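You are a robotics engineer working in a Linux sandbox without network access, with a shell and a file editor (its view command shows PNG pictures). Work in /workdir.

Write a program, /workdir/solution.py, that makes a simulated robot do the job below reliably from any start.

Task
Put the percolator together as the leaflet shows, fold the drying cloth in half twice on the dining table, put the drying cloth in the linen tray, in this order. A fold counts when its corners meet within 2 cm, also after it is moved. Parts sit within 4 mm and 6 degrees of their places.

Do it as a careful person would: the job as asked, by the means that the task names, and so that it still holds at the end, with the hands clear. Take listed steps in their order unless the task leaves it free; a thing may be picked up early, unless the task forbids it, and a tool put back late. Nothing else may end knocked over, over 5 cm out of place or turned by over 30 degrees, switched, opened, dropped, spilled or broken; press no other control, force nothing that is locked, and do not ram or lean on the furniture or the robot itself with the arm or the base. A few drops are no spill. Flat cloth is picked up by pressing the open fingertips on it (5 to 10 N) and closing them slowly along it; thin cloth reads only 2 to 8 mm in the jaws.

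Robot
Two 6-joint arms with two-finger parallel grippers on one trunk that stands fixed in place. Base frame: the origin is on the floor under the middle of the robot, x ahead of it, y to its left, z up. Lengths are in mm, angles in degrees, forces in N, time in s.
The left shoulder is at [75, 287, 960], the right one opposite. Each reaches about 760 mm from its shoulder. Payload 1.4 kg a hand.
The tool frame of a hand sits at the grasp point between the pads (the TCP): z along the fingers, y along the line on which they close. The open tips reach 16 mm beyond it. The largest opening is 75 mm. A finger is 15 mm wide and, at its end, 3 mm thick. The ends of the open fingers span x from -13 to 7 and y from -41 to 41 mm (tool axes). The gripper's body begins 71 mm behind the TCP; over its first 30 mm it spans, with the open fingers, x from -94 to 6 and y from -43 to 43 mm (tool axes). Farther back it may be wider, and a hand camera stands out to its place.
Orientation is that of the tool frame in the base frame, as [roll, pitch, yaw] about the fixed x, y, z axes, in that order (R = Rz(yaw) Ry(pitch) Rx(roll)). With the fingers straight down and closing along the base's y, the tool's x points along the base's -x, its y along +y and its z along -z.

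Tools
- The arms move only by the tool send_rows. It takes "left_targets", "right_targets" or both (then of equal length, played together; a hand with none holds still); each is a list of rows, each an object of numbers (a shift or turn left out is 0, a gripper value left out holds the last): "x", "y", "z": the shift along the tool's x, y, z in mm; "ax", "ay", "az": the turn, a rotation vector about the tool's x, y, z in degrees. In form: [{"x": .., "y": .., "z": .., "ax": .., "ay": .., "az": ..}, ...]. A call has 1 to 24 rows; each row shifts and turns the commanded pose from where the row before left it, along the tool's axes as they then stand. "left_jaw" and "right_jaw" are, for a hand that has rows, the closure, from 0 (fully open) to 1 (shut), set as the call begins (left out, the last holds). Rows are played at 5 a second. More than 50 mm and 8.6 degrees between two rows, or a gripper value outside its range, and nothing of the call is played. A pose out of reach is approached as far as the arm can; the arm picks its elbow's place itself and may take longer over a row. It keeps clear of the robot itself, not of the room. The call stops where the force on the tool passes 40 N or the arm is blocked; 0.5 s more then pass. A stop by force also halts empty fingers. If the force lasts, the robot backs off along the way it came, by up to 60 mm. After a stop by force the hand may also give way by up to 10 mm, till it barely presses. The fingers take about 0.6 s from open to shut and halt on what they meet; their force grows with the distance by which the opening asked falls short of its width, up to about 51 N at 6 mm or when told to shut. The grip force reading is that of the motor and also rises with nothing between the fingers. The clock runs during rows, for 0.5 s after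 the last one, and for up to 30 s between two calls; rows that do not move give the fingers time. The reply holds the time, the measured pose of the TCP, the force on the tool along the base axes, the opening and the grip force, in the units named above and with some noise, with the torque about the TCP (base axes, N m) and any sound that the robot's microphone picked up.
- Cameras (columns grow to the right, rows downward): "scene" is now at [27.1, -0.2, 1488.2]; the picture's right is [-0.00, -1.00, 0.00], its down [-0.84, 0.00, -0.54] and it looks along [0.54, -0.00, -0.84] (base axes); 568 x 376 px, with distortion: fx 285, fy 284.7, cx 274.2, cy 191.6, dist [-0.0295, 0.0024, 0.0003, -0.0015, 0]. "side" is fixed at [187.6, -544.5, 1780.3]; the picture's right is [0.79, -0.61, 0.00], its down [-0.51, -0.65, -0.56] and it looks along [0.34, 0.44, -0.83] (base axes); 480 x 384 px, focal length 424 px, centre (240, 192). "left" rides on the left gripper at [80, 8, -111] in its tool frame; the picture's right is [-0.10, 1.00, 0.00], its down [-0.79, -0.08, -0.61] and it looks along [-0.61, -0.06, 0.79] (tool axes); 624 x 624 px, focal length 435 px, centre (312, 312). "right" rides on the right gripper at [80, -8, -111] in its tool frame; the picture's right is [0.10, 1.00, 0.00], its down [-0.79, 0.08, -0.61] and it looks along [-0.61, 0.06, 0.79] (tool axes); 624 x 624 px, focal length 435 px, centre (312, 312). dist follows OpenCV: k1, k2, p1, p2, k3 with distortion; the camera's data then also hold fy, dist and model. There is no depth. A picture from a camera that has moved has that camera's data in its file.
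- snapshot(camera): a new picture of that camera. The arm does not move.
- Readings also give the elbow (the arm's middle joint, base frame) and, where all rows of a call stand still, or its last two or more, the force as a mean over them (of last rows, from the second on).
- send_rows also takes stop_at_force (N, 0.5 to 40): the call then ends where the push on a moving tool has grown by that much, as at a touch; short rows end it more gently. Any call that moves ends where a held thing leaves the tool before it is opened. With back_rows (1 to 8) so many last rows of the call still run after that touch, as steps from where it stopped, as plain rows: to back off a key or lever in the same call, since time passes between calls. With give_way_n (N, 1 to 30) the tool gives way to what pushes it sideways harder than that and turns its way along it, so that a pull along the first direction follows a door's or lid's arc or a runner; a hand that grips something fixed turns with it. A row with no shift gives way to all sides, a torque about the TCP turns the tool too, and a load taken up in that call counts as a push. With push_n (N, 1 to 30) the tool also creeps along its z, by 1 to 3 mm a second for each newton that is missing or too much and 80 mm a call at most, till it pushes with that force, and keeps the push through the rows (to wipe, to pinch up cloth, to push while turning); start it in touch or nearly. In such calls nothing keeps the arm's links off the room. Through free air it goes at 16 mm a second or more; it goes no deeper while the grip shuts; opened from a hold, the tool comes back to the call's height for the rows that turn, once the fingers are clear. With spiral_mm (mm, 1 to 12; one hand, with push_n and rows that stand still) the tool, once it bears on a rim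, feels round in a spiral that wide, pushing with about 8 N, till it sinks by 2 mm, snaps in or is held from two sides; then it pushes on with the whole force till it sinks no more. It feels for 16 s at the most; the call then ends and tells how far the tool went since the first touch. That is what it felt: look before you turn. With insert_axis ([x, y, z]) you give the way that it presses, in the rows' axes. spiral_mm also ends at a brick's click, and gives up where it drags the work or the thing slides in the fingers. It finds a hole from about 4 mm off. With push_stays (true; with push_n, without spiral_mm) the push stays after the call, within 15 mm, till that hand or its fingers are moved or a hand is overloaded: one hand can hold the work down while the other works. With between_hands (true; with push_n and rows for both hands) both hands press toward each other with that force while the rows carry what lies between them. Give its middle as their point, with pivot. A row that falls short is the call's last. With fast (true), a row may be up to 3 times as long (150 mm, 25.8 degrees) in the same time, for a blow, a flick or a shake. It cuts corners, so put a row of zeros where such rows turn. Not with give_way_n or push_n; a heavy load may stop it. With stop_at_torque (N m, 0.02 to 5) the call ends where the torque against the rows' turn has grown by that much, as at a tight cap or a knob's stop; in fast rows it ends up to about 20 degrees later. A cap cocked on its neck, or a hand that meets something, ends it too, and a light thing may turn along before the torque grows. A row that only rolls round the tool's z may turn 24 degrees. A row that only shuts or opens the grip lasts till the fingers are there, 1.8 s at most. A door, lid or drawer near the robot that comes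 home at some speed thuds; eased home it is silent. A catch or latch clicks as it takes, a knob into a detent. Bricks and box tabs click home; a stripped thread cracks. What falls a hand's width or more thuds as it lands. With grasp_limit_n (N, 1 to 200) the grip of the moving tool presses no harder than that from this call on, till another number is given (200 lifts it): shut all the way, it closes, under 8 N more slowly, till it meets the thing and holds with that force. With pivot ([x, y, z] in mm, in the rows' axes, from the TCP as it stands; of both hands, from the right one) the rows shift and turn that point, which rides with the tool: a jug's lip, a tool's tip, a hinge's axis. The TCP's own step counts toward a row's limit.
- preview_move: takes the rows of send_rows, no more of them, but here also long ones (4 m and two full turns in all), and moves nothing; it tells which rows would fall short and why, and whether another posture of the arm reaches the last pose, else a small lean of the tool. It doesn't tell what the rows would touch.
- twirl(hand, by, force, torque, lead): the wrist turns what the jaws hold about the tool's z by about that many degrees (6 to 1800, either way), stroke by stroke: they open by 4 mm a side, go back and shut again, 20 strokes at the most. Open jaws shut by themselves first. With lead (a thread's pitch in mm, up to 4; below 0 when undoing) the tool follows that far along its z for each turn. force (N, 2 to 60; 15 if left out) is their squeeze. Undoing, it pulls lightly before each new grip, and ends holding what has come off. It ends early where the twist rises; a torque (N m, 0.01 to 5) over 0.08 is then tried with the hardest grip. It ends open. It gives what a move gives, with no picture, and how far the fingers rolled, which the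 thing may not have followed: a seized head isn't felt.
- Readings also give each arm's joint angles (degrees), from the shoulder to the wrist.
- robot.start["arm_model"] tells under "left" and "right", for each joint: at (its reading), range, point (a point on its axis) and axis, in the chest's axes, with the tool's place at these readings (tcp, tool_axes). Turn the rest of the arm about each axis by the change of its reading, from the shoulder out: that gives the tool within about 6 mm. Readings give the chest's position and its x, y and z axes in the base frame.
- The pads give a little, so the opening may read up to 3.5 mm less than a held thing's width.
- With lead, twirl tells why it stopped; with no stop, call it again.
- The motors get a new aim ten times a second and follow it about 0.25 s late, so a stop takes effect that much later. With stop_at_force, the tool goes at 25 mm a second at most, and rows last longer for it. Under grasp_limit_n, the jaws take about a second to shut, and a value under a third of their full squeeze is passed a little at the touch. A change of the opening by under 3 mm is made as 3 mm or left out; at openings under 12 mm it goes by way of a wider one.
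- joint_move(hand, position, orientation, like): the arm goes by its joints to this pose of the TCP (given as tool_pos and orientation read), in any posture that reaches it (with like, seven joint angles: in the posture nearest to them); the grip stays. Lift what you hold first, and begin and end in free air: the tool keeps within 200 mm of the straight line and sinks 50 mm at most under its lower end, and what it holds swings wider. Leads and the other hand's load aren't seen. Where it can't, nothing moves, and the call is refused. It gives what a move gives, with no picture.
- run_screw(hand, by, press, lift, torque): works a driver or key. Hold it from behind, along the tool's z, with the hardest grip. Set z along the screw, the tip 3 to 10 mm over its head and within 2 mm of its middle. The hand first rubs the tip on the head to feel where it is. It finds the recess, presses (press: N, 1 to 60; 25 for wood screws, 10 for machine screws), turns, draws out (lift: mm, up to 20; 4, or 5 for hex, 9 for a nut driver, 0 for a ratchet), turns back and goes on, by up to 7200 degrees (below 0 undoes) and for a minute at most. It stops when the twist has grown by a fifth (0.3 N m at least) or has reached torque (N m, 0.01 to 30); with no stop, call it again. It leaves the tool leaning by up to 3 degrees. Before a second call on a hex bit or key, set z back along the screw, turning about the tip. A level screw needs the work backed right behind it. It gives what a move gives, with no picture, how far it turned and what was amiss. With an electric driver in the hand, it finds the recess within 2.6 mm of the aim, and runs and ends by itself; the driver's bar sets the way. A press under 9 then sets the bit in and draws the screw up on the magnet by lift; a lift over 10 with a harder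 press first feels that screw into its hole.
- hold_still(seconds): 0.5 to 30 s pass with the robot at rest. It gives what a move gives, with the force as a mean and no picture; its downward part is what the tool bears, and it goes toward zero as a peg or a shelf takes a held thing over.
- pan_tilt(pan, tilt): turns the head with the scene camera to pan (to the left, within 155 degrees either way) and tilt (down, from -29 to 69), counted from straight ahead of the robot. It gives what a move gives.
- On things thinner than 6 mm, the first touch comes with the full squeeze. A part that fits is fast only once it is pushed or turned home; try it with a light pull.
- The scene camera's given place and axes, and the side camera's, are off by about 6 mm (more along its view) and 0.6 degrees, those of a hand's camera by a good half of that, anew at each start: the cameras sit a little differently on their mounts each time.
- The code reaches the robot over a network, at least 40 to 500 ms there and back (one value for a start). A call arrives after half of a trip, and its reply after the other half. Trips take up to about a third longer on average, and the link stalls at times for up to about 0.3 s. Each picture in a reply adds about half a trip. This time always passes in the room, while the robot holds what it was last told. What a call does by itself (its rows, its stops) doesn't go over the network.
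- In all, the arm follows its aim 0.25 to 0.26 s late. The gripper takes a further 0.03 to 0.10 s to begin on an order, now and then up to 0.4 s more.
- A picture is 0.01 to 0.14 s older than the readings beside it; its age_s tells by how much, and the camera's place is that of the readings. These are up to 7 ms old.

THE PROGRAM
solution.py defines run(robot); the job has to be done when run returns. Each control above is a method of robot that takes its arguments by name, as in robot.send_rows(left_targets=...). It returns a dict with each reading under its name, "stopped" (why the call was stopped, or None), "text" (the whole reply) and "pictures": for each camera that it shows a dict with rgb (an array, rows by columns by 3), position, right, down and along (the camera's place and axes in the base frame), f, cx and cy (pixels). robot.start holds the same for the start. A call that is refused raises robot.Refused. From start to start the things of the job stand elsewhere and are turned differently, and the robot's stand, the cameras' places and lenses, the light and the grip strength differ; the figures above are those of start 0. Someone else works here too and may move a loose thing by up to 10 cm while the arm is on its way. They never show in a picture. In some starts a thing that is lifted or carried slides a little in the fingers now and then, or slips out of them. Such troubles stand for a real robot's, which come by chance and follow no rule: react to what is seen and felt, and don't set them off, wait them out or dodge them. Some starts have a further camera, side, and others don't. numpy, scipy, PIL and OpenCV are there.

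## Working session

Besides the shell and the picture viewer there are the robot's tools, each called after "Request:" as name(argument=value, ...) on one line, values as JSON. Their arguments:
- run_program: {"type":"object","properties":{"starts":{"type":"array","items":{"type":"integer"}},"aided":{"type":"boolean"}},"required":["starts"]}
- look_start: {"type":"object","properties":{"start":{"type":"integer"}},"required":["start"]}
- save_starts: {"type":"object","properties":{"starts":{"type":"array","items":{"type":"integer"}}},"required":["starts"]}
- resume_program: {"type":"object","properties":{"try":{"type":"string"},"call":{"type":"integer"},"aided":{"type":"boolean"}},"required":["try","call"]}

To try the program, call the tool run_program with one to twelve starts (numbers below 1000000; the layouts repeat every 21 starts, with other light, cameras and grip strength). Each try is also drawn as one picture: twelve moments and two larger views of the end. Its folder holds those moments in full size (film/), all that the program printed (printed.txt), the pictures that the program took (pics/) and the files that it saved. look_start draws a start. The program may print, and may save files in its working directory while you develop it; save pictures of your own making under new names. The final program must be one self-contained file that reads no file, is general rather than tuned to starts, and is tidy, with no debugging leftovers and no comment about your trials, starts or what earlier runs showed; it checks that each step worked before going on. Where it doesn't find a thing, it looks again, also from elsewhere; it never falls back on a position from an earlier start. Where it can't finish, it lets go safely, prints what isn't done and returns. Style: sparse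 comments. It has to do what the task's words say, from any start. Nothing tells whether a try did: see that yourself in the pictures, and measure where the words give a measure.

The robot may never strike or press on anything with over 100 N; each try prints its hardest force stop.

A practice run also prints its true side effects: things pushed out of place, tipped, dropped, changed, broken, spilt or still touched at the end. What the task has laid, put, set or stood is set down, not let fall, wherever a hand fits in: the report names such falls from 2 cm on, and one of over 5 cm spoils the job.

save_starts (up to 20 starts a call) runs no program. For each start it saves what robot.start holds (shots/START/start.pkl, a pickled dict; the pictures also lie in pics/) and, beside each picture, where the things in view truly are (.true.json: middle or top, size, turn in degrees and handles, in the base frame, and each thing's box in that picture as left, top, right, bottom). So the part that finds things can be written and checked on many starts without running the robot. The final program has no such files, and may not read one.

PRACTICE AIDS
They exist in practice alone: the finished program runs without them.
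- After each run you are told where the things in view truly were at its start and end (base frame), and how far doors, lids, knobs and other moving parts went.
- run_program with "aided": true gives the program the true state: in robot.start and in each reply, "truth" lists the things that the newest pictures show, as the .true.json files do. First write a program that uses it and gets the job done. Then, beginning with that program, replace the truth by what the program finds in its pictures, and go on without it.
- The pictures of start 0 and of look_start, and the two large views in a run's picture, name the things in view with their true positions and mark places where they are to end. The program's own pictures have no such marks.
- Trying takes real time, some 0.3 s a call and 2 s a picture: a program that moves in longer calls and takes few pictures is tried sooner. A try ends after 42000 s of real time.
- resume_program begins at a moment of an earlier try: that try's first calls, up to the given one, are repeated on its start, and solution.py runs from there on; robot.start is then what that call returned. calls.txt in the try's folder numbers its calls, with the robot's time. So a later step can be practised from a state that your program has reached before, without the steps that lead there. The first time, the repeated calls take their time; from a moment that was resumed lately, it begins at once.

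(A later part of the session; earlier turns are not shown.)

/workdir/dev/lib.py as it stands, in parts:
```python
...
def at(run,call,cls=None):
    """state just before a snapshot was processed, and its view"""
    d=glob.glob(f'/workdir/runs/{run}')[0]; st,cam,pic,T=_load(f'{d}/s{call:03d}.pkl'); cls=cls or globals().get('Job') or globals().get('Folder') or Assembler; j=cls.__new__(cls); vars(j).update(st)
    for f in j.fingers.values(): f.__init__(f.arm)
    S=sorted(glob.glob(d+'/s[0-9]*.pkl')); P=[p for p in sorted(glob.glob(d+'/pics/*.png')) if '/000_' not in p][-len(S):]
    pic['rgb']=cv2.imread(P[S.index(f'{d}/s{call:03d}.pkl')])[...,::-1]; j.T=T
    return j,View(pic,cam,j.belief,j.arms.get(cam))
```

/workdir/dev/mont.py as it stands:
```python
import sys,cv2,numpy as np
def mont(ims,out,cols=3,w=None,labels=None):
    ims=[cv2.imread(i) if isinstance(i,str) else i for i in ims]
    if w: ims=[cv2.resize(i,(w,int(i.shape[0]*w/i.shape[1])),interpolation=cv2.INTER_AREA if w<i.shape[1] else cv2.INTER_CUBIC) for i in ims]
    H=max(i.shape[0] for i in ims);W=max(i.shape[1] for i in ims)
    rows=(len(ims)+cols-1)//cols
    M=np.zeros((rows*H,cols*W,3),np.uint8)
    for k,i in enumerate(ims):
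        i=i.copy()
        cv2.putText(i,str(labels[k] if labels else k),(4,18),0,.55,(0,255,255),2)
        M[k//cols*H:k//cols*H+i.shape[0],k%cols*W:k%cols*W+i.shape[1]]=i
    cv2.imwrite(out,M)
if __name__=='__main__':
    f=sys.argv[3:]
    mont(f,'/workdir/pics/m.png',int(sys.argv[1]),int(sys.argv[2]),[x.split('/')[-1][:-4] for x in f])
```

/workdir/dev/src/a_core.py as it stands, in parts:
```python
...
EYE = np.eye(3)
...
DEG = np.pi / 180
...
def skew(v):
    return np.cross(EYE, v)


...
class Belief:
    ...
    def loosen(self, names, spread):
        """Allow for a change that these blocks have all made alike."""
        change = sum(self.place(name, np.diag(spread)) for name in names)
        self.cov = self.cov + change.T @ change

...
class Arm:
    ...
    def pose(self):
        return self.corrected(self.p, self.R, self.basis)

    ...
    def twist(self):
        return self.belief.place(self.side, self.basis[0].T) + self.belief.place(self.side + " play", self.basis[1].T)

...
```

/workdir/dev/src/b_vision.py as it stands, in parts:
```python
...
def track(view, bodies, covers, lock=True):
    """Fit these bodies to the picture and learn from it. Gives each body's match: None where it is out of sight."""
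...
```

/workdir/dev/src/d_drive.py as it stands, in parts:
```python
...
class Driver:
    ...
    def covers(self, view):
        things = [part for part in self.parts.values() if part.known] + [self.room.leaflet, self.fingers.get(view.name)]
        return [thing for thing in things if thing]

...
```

```bash
cd /workdir/dev && cat > q14.py <<'EOF'
from lib import *
from lib import _load
np.set_printoptions(precision=1,linewidth=220)
for a in sys.argv[1:]:
    run,*calls=a.split(':')
    for c in map(int,calls):
        j,v=at(run,c); b=j.belief
        err={n:(p.at()[:2]-j.T[n]['centre'][:2]).round(1).tolist() for n,p in j.parts.items() if p.known and not p.carrier and n in j.T}
        lid=j.parts['lid']; eye=v.pose()[0]; M=np.c_[EYE,-skew(lid.at())]@(lid.twist()-v.twist()); sd=np.sqrt(np.diag(M@b.cov@M.T))
        p0=lid.at(); b.loosen(['lid'],[8,8,8,3*DEG,3*DEG]); m=track(v,[lid],j.covers(v))['lid']
        print(run,c,'q',(j.right.q/DEG).round(),'err',err,'sd',sd,'free fit',m and round(m,2),lid.at()-p0,b['lid'][3:]/DEG)
EOF
python3 q14.py 103_start90:19:22:167:171:174 103_start114:19:26:187:189:191:195; grep -E "^found|^plan|KEEP" ../runs/103_start90/log.txt | head -24 | cut -c1-80 | tr '\n' ';'
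```

```text
103_start90 19 q [-14.   9. 105.  60.  92.   0.] err {'pot': [26.8, -7.8], 'stem': [21.2, -9.4], 'spring': [21.8, -8.3], 'cup': [17.8, -8.0], 'lid': [20.8, -11.6], 'knob': [16.4, -3.7]} sd [3.4 4.6 3.4] free fit 0.89 [-1.2 -3.1 -3.7] [0.6 0.5]
103_start90 22 q [-12.  34.  77.  49.  92.   0.] err {'pot': [22.3, -1.4], 'stem': [21.3, -3.0], 'spring': [20.6, -3.0], 'cup': [19.1, -3.4], 'plate': [18.2, -0.7], 'lid': [20.2, -2.5], 'knob': [18.2, -1.9]} sd [1.2 1.5 1.4] free fit 0.93 [-0.3  0.   1.8] [-0.3 -0.1]
103_start90 167 q [-7. 69. 31. 54. 92. -0.] err {'pot': [22.1, -2.5], 'lid': [18.9, -3.9], 'knob': [17.7, -2.0]} sd [1.8 2.  0.4] free fit 0.84 [-6.5  8.4  8.3] [-0.  -0.6]
103_start90 171 q [-7. 44. 56. 58. 92.  0.] err {'pot': [22.1, -2.5], 'lid': [18.9, -3.9], 'knob': [17.7, -2.0]} sd [1.8 2.1 0.4] free fit 0.94 [1.3 1.6 1.3] [-0.  -0.1]
103_start90 174 q [-7. 70. 30. 55. 92. -0.] err {'pot': [22.1, -2.5], 'lid': [20.7, -2.3], 'knob': [17.6, -2.0]} sd [1.9 2.3 0.4] free fit 0.78 [-9.1  4.6  8.7] [-0.  -0.7]
103_start114 19 q [  9.  23.  86.  62.  85. -44.] err {'pot': [-6.5, 4.8], 'stem': [-9.3, 2.1], 'spring': [-7.8, 3.1], 'cup': [-11.0, 6.8], 'plate': [-11.5, 2.8], 'lid': [-9.2, 4.1], 'knob': [-9.4, 0.4]} sd [0.8 1.5 0.8] free fit 1.0 [ 0.7 -0.2 -0.5] [-0.3  0.7]
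103_start114 26 q [-12.  14. 104.  46.  92.   3.] err {'pot': [-6.8, 6.8], 'stem': [-8.0, 3.9], 'spring': [-7.0, 7.3], 'cup': [-9.0, 7.3], 'plate': [-10.2, 4.3], 'lid': [-7.9, 6.1], 'knob': [-8.1, 2.3]} sd [0.7 1.1 0.5] free fit 0.75 [-0.1 -1.   1.1] [ 0.  -0.1]
103_start114 187 q [-9. 49. 64. 54. 92.  3.] err {'pot': [-7.4, 6.6], 'lid': [-10.9, 9.6], 'knob': [-8.9, 3.0]} sd [1.8 1.9 0.3] free fit 0.75 [ 2.1 -5.1  0.3] [-0.   0.3]
103_start114 189 q [-9. 52. 65. 50. 92.  2.] err {'pot': [-7.4, 6.6], 'lid': [-8.4, 5.4], 'knob': [-8.9, 3.0]} sd [1.6 1.9 0.3] free fit 0.52 [-0.6 -1.3  0.4] [-0.1  0.2]
103_start114 191 q [-9. 53. 66. 48. 92.  2.] err {'pot': [-7.3, 6.6], 'lid': [-8.7, 4.3], 'knob': [-8.8, 3.0]} sd [1.6 1.9 0.3] free fit 0.63 [-0.2  0.4 -0.3] [-0.   0.1]
103_start114 195 q [-9. 41. 58. 69. 92.  3.] err {'pot': [-7.3, 6.6], 'lid': [-8.7, 4.3], 'knob': [-8.8, 3.0]} sd [1.7 1.9 0.3] free fit 0.87 [ 0.9 -0.1  0.6] [-0.1  0.3]
found pot scene [ 521.08 -248.89  750.  ];found lid scene [ 679.13 -398.17  750.  ];found cup scene [ 402.94 -407.92  750.  ];found stem scene [ 543.64 -423.25  750.01];found knob scene [ 347.37 -316.45  750.  ];found spring scene [ 526.83 -345.33  750.  ];found pot right [ 505.76 -232.24  750.  ];found lid right [ 655.23 -383.02  750.  ];found spring right [ 508.24 -325.64  750.  ];found cup right [ 398.91 -399.04  750.  ];found plate right [ 364.67 -219.95  750.  ];found knob right [ 344.71 -313.27  750.  ];KEEP stem call 19;plan 25.0 0.0 3.75;KEEP spring call 61;plan 10.0 4.8 0.84;KEEP cup call 99;plan 15.0 0.0 1.25;KEEP plate call 138;plan 10.0 1.5 0.0;KEEP lid call 164;plan 30.0 0.0 5.0;KEEP lid call 169;found lid right [ 665.69 -383.3   750.03];
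```

```bash
cd /workdir && wc -l dev/src/*.py && ls
```

```text
   236 dev/src/a_core.py
    69 dev/src/a_debug.py
   546 dev/src/b_vision.py
   110 dev/src/c_room.py
   106 dev/src/d_drive.py
   204 dev/src/e_find.py
   296 dev/src/f_assemble.py
   354 dev/src/g_fold.py
    36 dev/src/y_run.py
  1957 total
cl.sh
dev
ev.sh
lg.sh
par.sh
pics
runs
shots
solution.py
start0
tt.py
vv.py
```

```bash
cd /workdir && cat dev/src/a_core.py dev/src/a_debug.py
```

```text
"""Put the percolator together, fold the drying cloth twice and lay it in the linen tray."""
import itertools
from collections import namedtuple

import cv2
import numpy as np
from scipy.ndimage import distance_transform_edt
from scipy.spatial.transform import Rotation

TABLE = 750.0
EYE = np.eye(3)
UP = EYE[2]
DEG = np.pi / 180
MATCH = 0.5


class Trouble(Exception):
    """A step has failed."""


def rot(vector):
    return Rotation.from_rotvec(np.reshape(vector, (-1, 3))).as_matrix().reshape(np.shape(vector) + (3,))


def rotvec(matrix):
    return Rotation.from_matrix(np.reshape(matrix, (-1, 3, 3))).as_rotvec().reshape(np.shape(matrix)[:-1])


def norm(v):
    return np.linalg.norm(v, axis=-1)


def unit(v):
    return v / (norm(v)[..., None] + 1e-12)


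def skew(v):
    return np.cross(EYE, v)


def heading(v):
    return np.arctan2(v[..., 1], v[..., 0]) / DEG


def level(yaw):
    return np.stack([np.cos(yaw * DEG), np.sin(yaw * DEG), 0.0 * yaw], -1)


def grid(*axes):
    return np.stack(np.meshgrid(*axes, indexing="ij"), -1).astype(float)


def polyline(corners, step):
    corners = np.array(corners, float)
    return np.vstack([np.linspace(a, b, int(norm(b - a) / step) + 2) for a, b in zip(corners, corners[1:])])


def facing(yaw, pitch, spin=0.0):
    """Tool axes with the fingers leaning out from straight down by pitch, toward yaw."""
    turns = [rot(np.multiply.outer(angle, axis) * DEG) for angle, axis in ((yaw, UP), (180.0 - pitch, EYE[1]), (spin, UP))]
    return turns[0] @ turns[1] @ turns[2]


def twists(point, axes):
    """Twists (v, w) of shifts along, and of turns about, three axes through a point."""
    return np.block([[axes, skew(point) @ axes], [np.zeros((3, 3)), axes]])


class Belief:
    """One Gaussian over all that is uncertain: arm errors, camera errors and the places of things."""

    def __init__(self):
        self.mean, self.cov, self.index = np.zeros(0), np.zeros((0, 0)), {}

    def __getitem__(self, name):
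        return self.mean[self.index[name]]

    def reset(self, name, mean, spread):
        if name not in self.index:
            self.index[name] = slice(len(self.mean), len(self.mean) + len(spread))
            self.mean, self.cov = np.pad(self.mean, (0, len(spread))), np.pad(self.cov, (0, len(spread)))
        i = self.index[name]
        self.mean[i] = mean
        self.cov[i, :] = self.cov[:, i] = 0
        self.cov[i, i] = np.diag(np.square(spread))

    def loosen(self, names, spread):
        """Allow for a change that these blocks have all made alike."""
        change = sum(self.place(name, np.diag(spread)) for name in names)
        self.cov = self.cov + change.T @ change

    def place(self, name, block):
        """Widen the derivatives by one block to derivatives by the whole state."""
        whole = np.zeros((len(block), len(self.mean)))
        whole[:, self.index[name]] = block
        return whole

    def save(self):
        return self.mean.copy(), self.cov.copy()

    def restore(self, saved):
        self.mean, self.cov = saved[0].copy(), saved[1].copy()

    def update(self, prior, rows, misses):
        """One Gauss-Newton step from the prior; rows and misses are in standard deviations."""
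        mean, cov = prior
        basis, rows = np.linalg.qr(rows)
        misses = basis.T @ misses + rows @ (self.mean - mean)
        gain = np.linalg.solve(rows @ cov @ rows.T + np.eye(len(rows)), rows @ cov).T
        keep = np.eye(len(mean)) - gain @ rows
        self.mean, self.cov = mean + gain @ misses, keep @ cov @ keep.T + gain @ gain.T


class Arm:
    """Kinematics of one arm, and where its tool truly is."""

    JOINTS = [0, 1, 3, 4, 5, 6]
    MASSES = np.triu(np.tile([1.2, 1.0, 0.4, 0.4, 0.7], (5, 1)))
    ERRORS = np.r_[np.array([0.4, 0.15, 0.5, 1.4, 1.2, 1.7]) * DEG,      # zero points
                   np.array([0.06, 0.05, 0.3, 0.5, 0.3]) * DEG,          # sag per N m
                   np.full(5, 0.2 * DEG),                                # backlash
                   4.5, 4.5, 4.0, 0.6 * DEG, 0.7 * DEG,                  # place of the base
                   0.6, 0.6, 0.6]                                        # link lengths
    SOFTNESS = np.array([0.7, 0.72, 0.75, 4.8, 4.3, 4.5]) * DEG           # give per N m
    PLAY = np.r_[np.array([0.09, 0.015, 0.025, 0.04, 0.07, 0.04]) * DEG, 0.2, 0.2, 0.2]

    def __init__(self, side, start, belief):
        self.side, self.belief = side, belief
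        self.mirror = 1 if side == "right" else -1
        model, chest = start["arm_model"][side], np.array(start["chest position"])
        self.zero = np.array(model["at"])[self.JOINTS] * DEG
        self.limits = (np.array(model["range"])[self.JOINTS] + [[3, -3], [3, -3], [12, -3], [3, -3], [4, -4], [4, -4]]).T * DEG
        self.points = np.array(model["point"])[self.JOINTS] + chest
        self.axes = unit(np.array(model["axis"])[self.JOINTS])
        self.skews = [skew(axis) for axis in self.axes]
        self.tcp = np.array(model["tcp"]) + chest
        self.tcp_axes = rot(rotvec(np.array(model["tool_axes"]).T))
        self.base = self.points[0]
        self.read(start)
        p, R = picture_pose(start["pictures"][side])
        self.mount = (p - self.p) @ self.R, self.R.T @ R
        self.aim, self.load = (self.p, self.R), None
        belief.reset(side, 0, self.ERRORS)
        belief.reset(side + " play", 0, self.PLAY)
        belief.reset(side + " mount", 0, [4, 3.5, 4.5] + [0.35 * DEG] * 3)

    def read(self, reply):
        self.p = np.array(reply[self.side + "_tool_pos"])
        self.R = Rotation.from_euler("xyz", reply[self.side + "_orientation"], degrees=True).as_matrix()
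        self.q = np.array(reply[self.side + "_joint angles"])[self.JOINTS] * DEG
        self.width = reply[self.side + "_gripper_width"]
        self.force = np.array(reply[self.side + "_ft_force"])
        self.basis = self.error_basis(*self.chain(self.q))

    def chain(self, q):
        """Tool place, tool axes, joint axes and joint points for a batch of joint angles."""
        R, shift, axes, points = np.broadcast_to(EYE, q.shape[:-1] + (3, 3)), 0, [], []
        for i, K in enumerate(self.skews):
            axes.append(R @ self.axes[i])
            points.append(R @ self.points[i] + shift)
            angle = (q[..., i] - self.zero[i])[..., None, None]
            R = R @ (EYE + np.sin(angle) * K + (1 - np.cos(angle)) * (K @ K))
            shift = points[-1] - R @ self.points[i]
        return R @ self.tcp + shift, R @ self.tcp_axes, np.stack(axes, -2), np.stack(points, -2)

    def error_basis(self, p, R, axes, points):
        """Twists of the tool per unit of each arm error, and per unit of play."""
        joints = np.concatenate([np.cross(points, axes), axes], -1)
        centres = np.concatenate([(points[..., 1:3, :] + points[..., 2:4, :]) / 2, points[..., 4:, :],
                                  (p + R @ [-40, 0, -90])[..., None, :]], -2)
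        levers = self.MASSES @ centres - self.MASSES.sum(1)[:, None] * points[..., 1:, :]
        torque = -0.00981 * np.cross(axes[..., 1:, :], levers)[..., 2:]
        links = unit(np.diff(points[..., 1:5, :], axis=-2)) @ np.eye(3, 6)
        base = np.broadcast_to(twists(self.base, EYE).T, joints.shape)
        loaded = joints[..., 1:, :]
        return (np.concatenate([joints, loaded * torque, loaded * np.tanh(torque / 0.05), base[..., :5, :], links], -2),
                np.concatenate([joints, base[..., :3, :]], -2))

    def corrected(self, p, R, basis):
        twist = self.belief[self.side] @ basis[0] + self.belief[self.side + " play"] @ basis[1]
        return p + twist[..., :3] + np.cross(twist[..., 3:], p), rot(twist[..., 3:]) @ R

    def pose(self):
        return self.corrected(self.p, self.R, self.basis)

    def tip(self):
        p, R = self.pose()
        return p + 16 * R[:, 2]

    def twist(self):
        return self.belief.place(self.side, self.basis[0].T) + self.belief.place(self.side + " play", self.basis[1].T)

    def true_chain(self, q):
        chain = self.chain(q)
        return self.corrected(*chain[:2], self.error_basis(*chain)) + chain[2:]

    def solve(self, p, R, lever=200.0):
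        """Joint angles for a batch of true poses, and by how much they miss; a short lever lets the tool lean."""
        p, R = np.broadcast_arrays(np.asarray(p, float)[..., None], R)
        p = p[..., 0]
        q = np.zeros(p.shape[:-1] + (6,)) + np.array([0, 30, 90, 45, 90, 0]) * DEG
        q[..., 0] = heading(p - 150 * R[..., 2] - self.base) * DEG * self.axes[0, 2]
        for k in range(24):
            p0, R0, axes, points = self.true_chain(q) if k > 5 else self.chain(q)
            miss = np.concatenate([p - p0, lever * rotvec(R @ R0.swapaxes(-1, -2))], -1)[..., None]
            if k > 5 and np.abs(miss).max() < 0.03:
                break
            J = np.concatenate([np.cross(axes, p0[..., None, :] - points), lever * axes], -1)
            pull = (J @ miss)[..., 0]
            J = J * ~((q <= self.limits[0]) & (pull < 0) | (q >= self.limits[1]) & (pull > 0))[..., None]
            step = np.linalg.solve(J @ J.swapaxes(-1, -2) + 100 * np.eye(6), J @ miss)[..., 0]
            q = np.clip(q + step / np.maximum(1, np.abs(step).max(-1, keepdims=True) / 0.35), *self.limits)
        return q, norm(miss[..., 0])

    def stance(self, tip, R):
        """The pose nearest to these tool axes in which the fingertips reach this place."""
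        for _ in range(2):
            R = self.true_chain(self.solve(tip - 16 * R[..., 2], R, lever=25)[0])[1]
        return tip - 16 * R[..., 2], R

    def lead(self, force):
        """The shift and turn of the command that make the fingertips press with this force where they are."""
        p, R, axes, points = self.chain(self.q)
        led_p, led_R = self.chain(self.q + self.SOFTNESS * (np.cross(axes, self.tip() - points) @ force) / 1000)[:2]
        return led_p - p, led_R @ R.T

    def reading_for(self, p, R):
        """What the readings say when the tool is truly at these poses."""
        chain = self.chain(self.solve(p, R)[0])
        true_p, true_R = self.corrected(*chain[:2], self.error_basis(*chain))
        return p + chain[0] - true_p, chain[1] @ true_R.swapaxes(-1, -2) @ R


def picture_pose(picture):
    axes = np.array([picture["right"], picture["down"], picture["along"]], float).T
    return np.array(picture["position"], float), rot(rotvec(axes))
np.set_printoptions(suppress=True,precision=2,linewidth=200,legacy='1.25')  #D
_LOG=[None,0,0]  #D
def LOG(*a,level=1):  #D
    if _LOG[0] is None: _LOG[0]=open('log.txt','a')  #D
    print(*[round(float(x),2) if isinstance(x,(float,np.floating)) else (' '.join(str(y) for y in x) if isinstance(x,tuple) else x) for x in a],file=_LOG[0],flush=True)  #D
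def SHOW(job,view,parts,matches):  #D
    im=view.rgb[...,::-1].copy()  #D
    for b in parts:  #D
        if b.known:  #D
            o=Outline(view,b,job.covers(view))  #D
            for x in (o.projected()[0] if len(o.points) else []): cv2.circle(im,tuple(np.int32(x*16)),6,(0,0,255) if (matches.get(b.name) or 0)>MATCH else (255,0,255),-1,shift=4)  #D
    _LOG[1]=_LOG[2]; cv2.imwrite(f'v{_LOG[1]:03d}.jpg',im,[1,92])  #D
    LOG(f'  v{_LOG[1]}',view.name,' '.join(f'{k}:{v:.2f}' for k,v in matches.items() if v is not None))  #D
_T={}  #D
_NAMES={'coffee pot':'pot','pump stem':'stem','copper spring':'spring','coffee filter cup':'cup','spreader plate':'plate','coffee pot lid':'lid','amber knob':'knob','drying cloth':'cloth','linen tray':'tray'}  #D
def NOTE(reply):  #D
    _LOG[2]+=1  #D
    for t in reply.get('truth') or []: _T.setdefault(_NAMES.get(t['name'],t['name']),{}).update(t)  #D
def TRUE(name,ref=None):  #D
    if 'centre' not in _T.get(name,{}) or ref and 'centre' not in _T.get(ref,{}): return ''  #D
    t=_T[name]; return str((np.r_[t['centre'][:2],t['foot_top_z'][0]-750]-(np.r_[_T[ref]['centre'][:2],0] if ref else 0)).tolist())+' tilt '+str(t.get('tilt'))  #D
def _classes():  #D
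    import sys,types  #D
    m=sys.modules['sol']=types.ModuleType('sol')  #D
    for k,v in list(globals().items()):  #D
        if isinstance(v,type) and v.__module__ in(Belief.__module__,'sol',Part.__module__,Trouble.__module__) and v.__module__!='builtins' or isinstance(v,type) and k in('Belief','Arm','Shape','Part','Tray','Cloth','Flat','Leaflet','Fingers','View','Room','Job','Assembler','Folder','Aided','Drag'): setattr(m,k,v)  #D
    for k,v in vars(m).items():  #D
        if isinstance(v,type): v.__module__='sol'  #D
def _dump(obj,path):  #D
    import pickle; _classes(); ids={id(s):n for n,s in SHAPES.items()}  #D
    class P(pickle.Pickler):  #D
        def persistent_id(self,o): return ids.get(id(o))  #D
    P(open(path,'wb')).dump(obj)  #D
def _load(path):  #D
    import pickle; _classes()  #D
    class U(pickle.Unpickler):  #D
        def persistent_load(self,n): return SHAPES[n]  #D
    return U(open(path,'rb')).load()  #D
def KEEP(job,name):  #D
    d={k:v for k,v in vars(job).items() if k not in('robot','reply')}  #D
    if d.get('scene'): d['scene'].maps={}  #D
    _dump((d,_LOG[1:]),f'k{_LOG[2]}_{name}.pkl'); LOG('KEEP',name,'call',_LOG[2])  #D
def STATE(job,camera,picture):  #D
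    d={k:v for k,v in vars(job).items() if k not in('robot','reply','scene')}; _dump((d,camera,{k:v for k,v in picture.items() if k!='rgb'},dict(_T)),f's{_LOG[2]:03d}.pkl')  #D
def AGAIN(cls,robot,path):  #D
    j=cls.__new__(cls); d,_LOG[1:]=_load(path); vars(j).update(d); j.robot=robot  #D
    for n,p in j.parts.items(): p.shape=SHAPES[n]  #D
    for f in j.fingers.values(): f.__init__(f.arm)  #D
    return j  #D
def CORNERS(job,tag,look=True):  #D
    if look: job.view('scene')  #D
    if 'own_corners' not in _T.get('cloth',{}): return  #D
    C=np.array(_T['cloth']['own_corners'],float); D=C[[0,2,3]]-C[1]  #D
    LOG('CORNERS',_LOG[2],tag,'spread',int(max(norm(a-b) for a in C for b in C)+.5),'O',(C[1]+getattr(job,'off',0)-[0,0,750]).round(),'rel',D.astype(int).tolist(),'43',(C[3]-C[2]).astype(int).tolist(),'L',(job.left.tip()-[0,0,750]).round(),job.left.width,'R',(job.right.tip()-[0,0,750]).round(),job.right.width); return C  #D
def PICS(job,tag,*cams,look=True):  #D
    for c in cams: job.view(c)  #D
    return CORNERS(job,tag,look)  #D
_PAR={}  #D
def PAR(name,value): return _PAR.get(name,value)  #D
def NEXTPAR(robot,key=None):  #D
    import json,os  #D
    if key is None:  #D
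        C=[np.mean(t['own_corners'],0) for t in robot.start.get('truth') or [] if t['name']=='drying cloth']  #D
        key=int(np.argmin(norm(np.array(json.load(open('/workdir/dev/layouts.json')))-C[0][:2]))) if C else '*'  #D
    Q=json.load(open('/workdir/dev/queue.json')); q=Q.get(str(key),Q.get('*',[{}]))  #D
    for k in range(999):  #D
        try: os.close(os.open(f'/workdir/dev/taken/{key if str(key) in Q else 0}_{k}',os.O_CREAT|os.O_EXCL)); break  #D
        except FileExistsError: pass  #D
    _PAR.update(Q.get('all',{})); _PAR.update(q[k%len(q)]); LOG('PAR',key,str(_PAR))  #D
```

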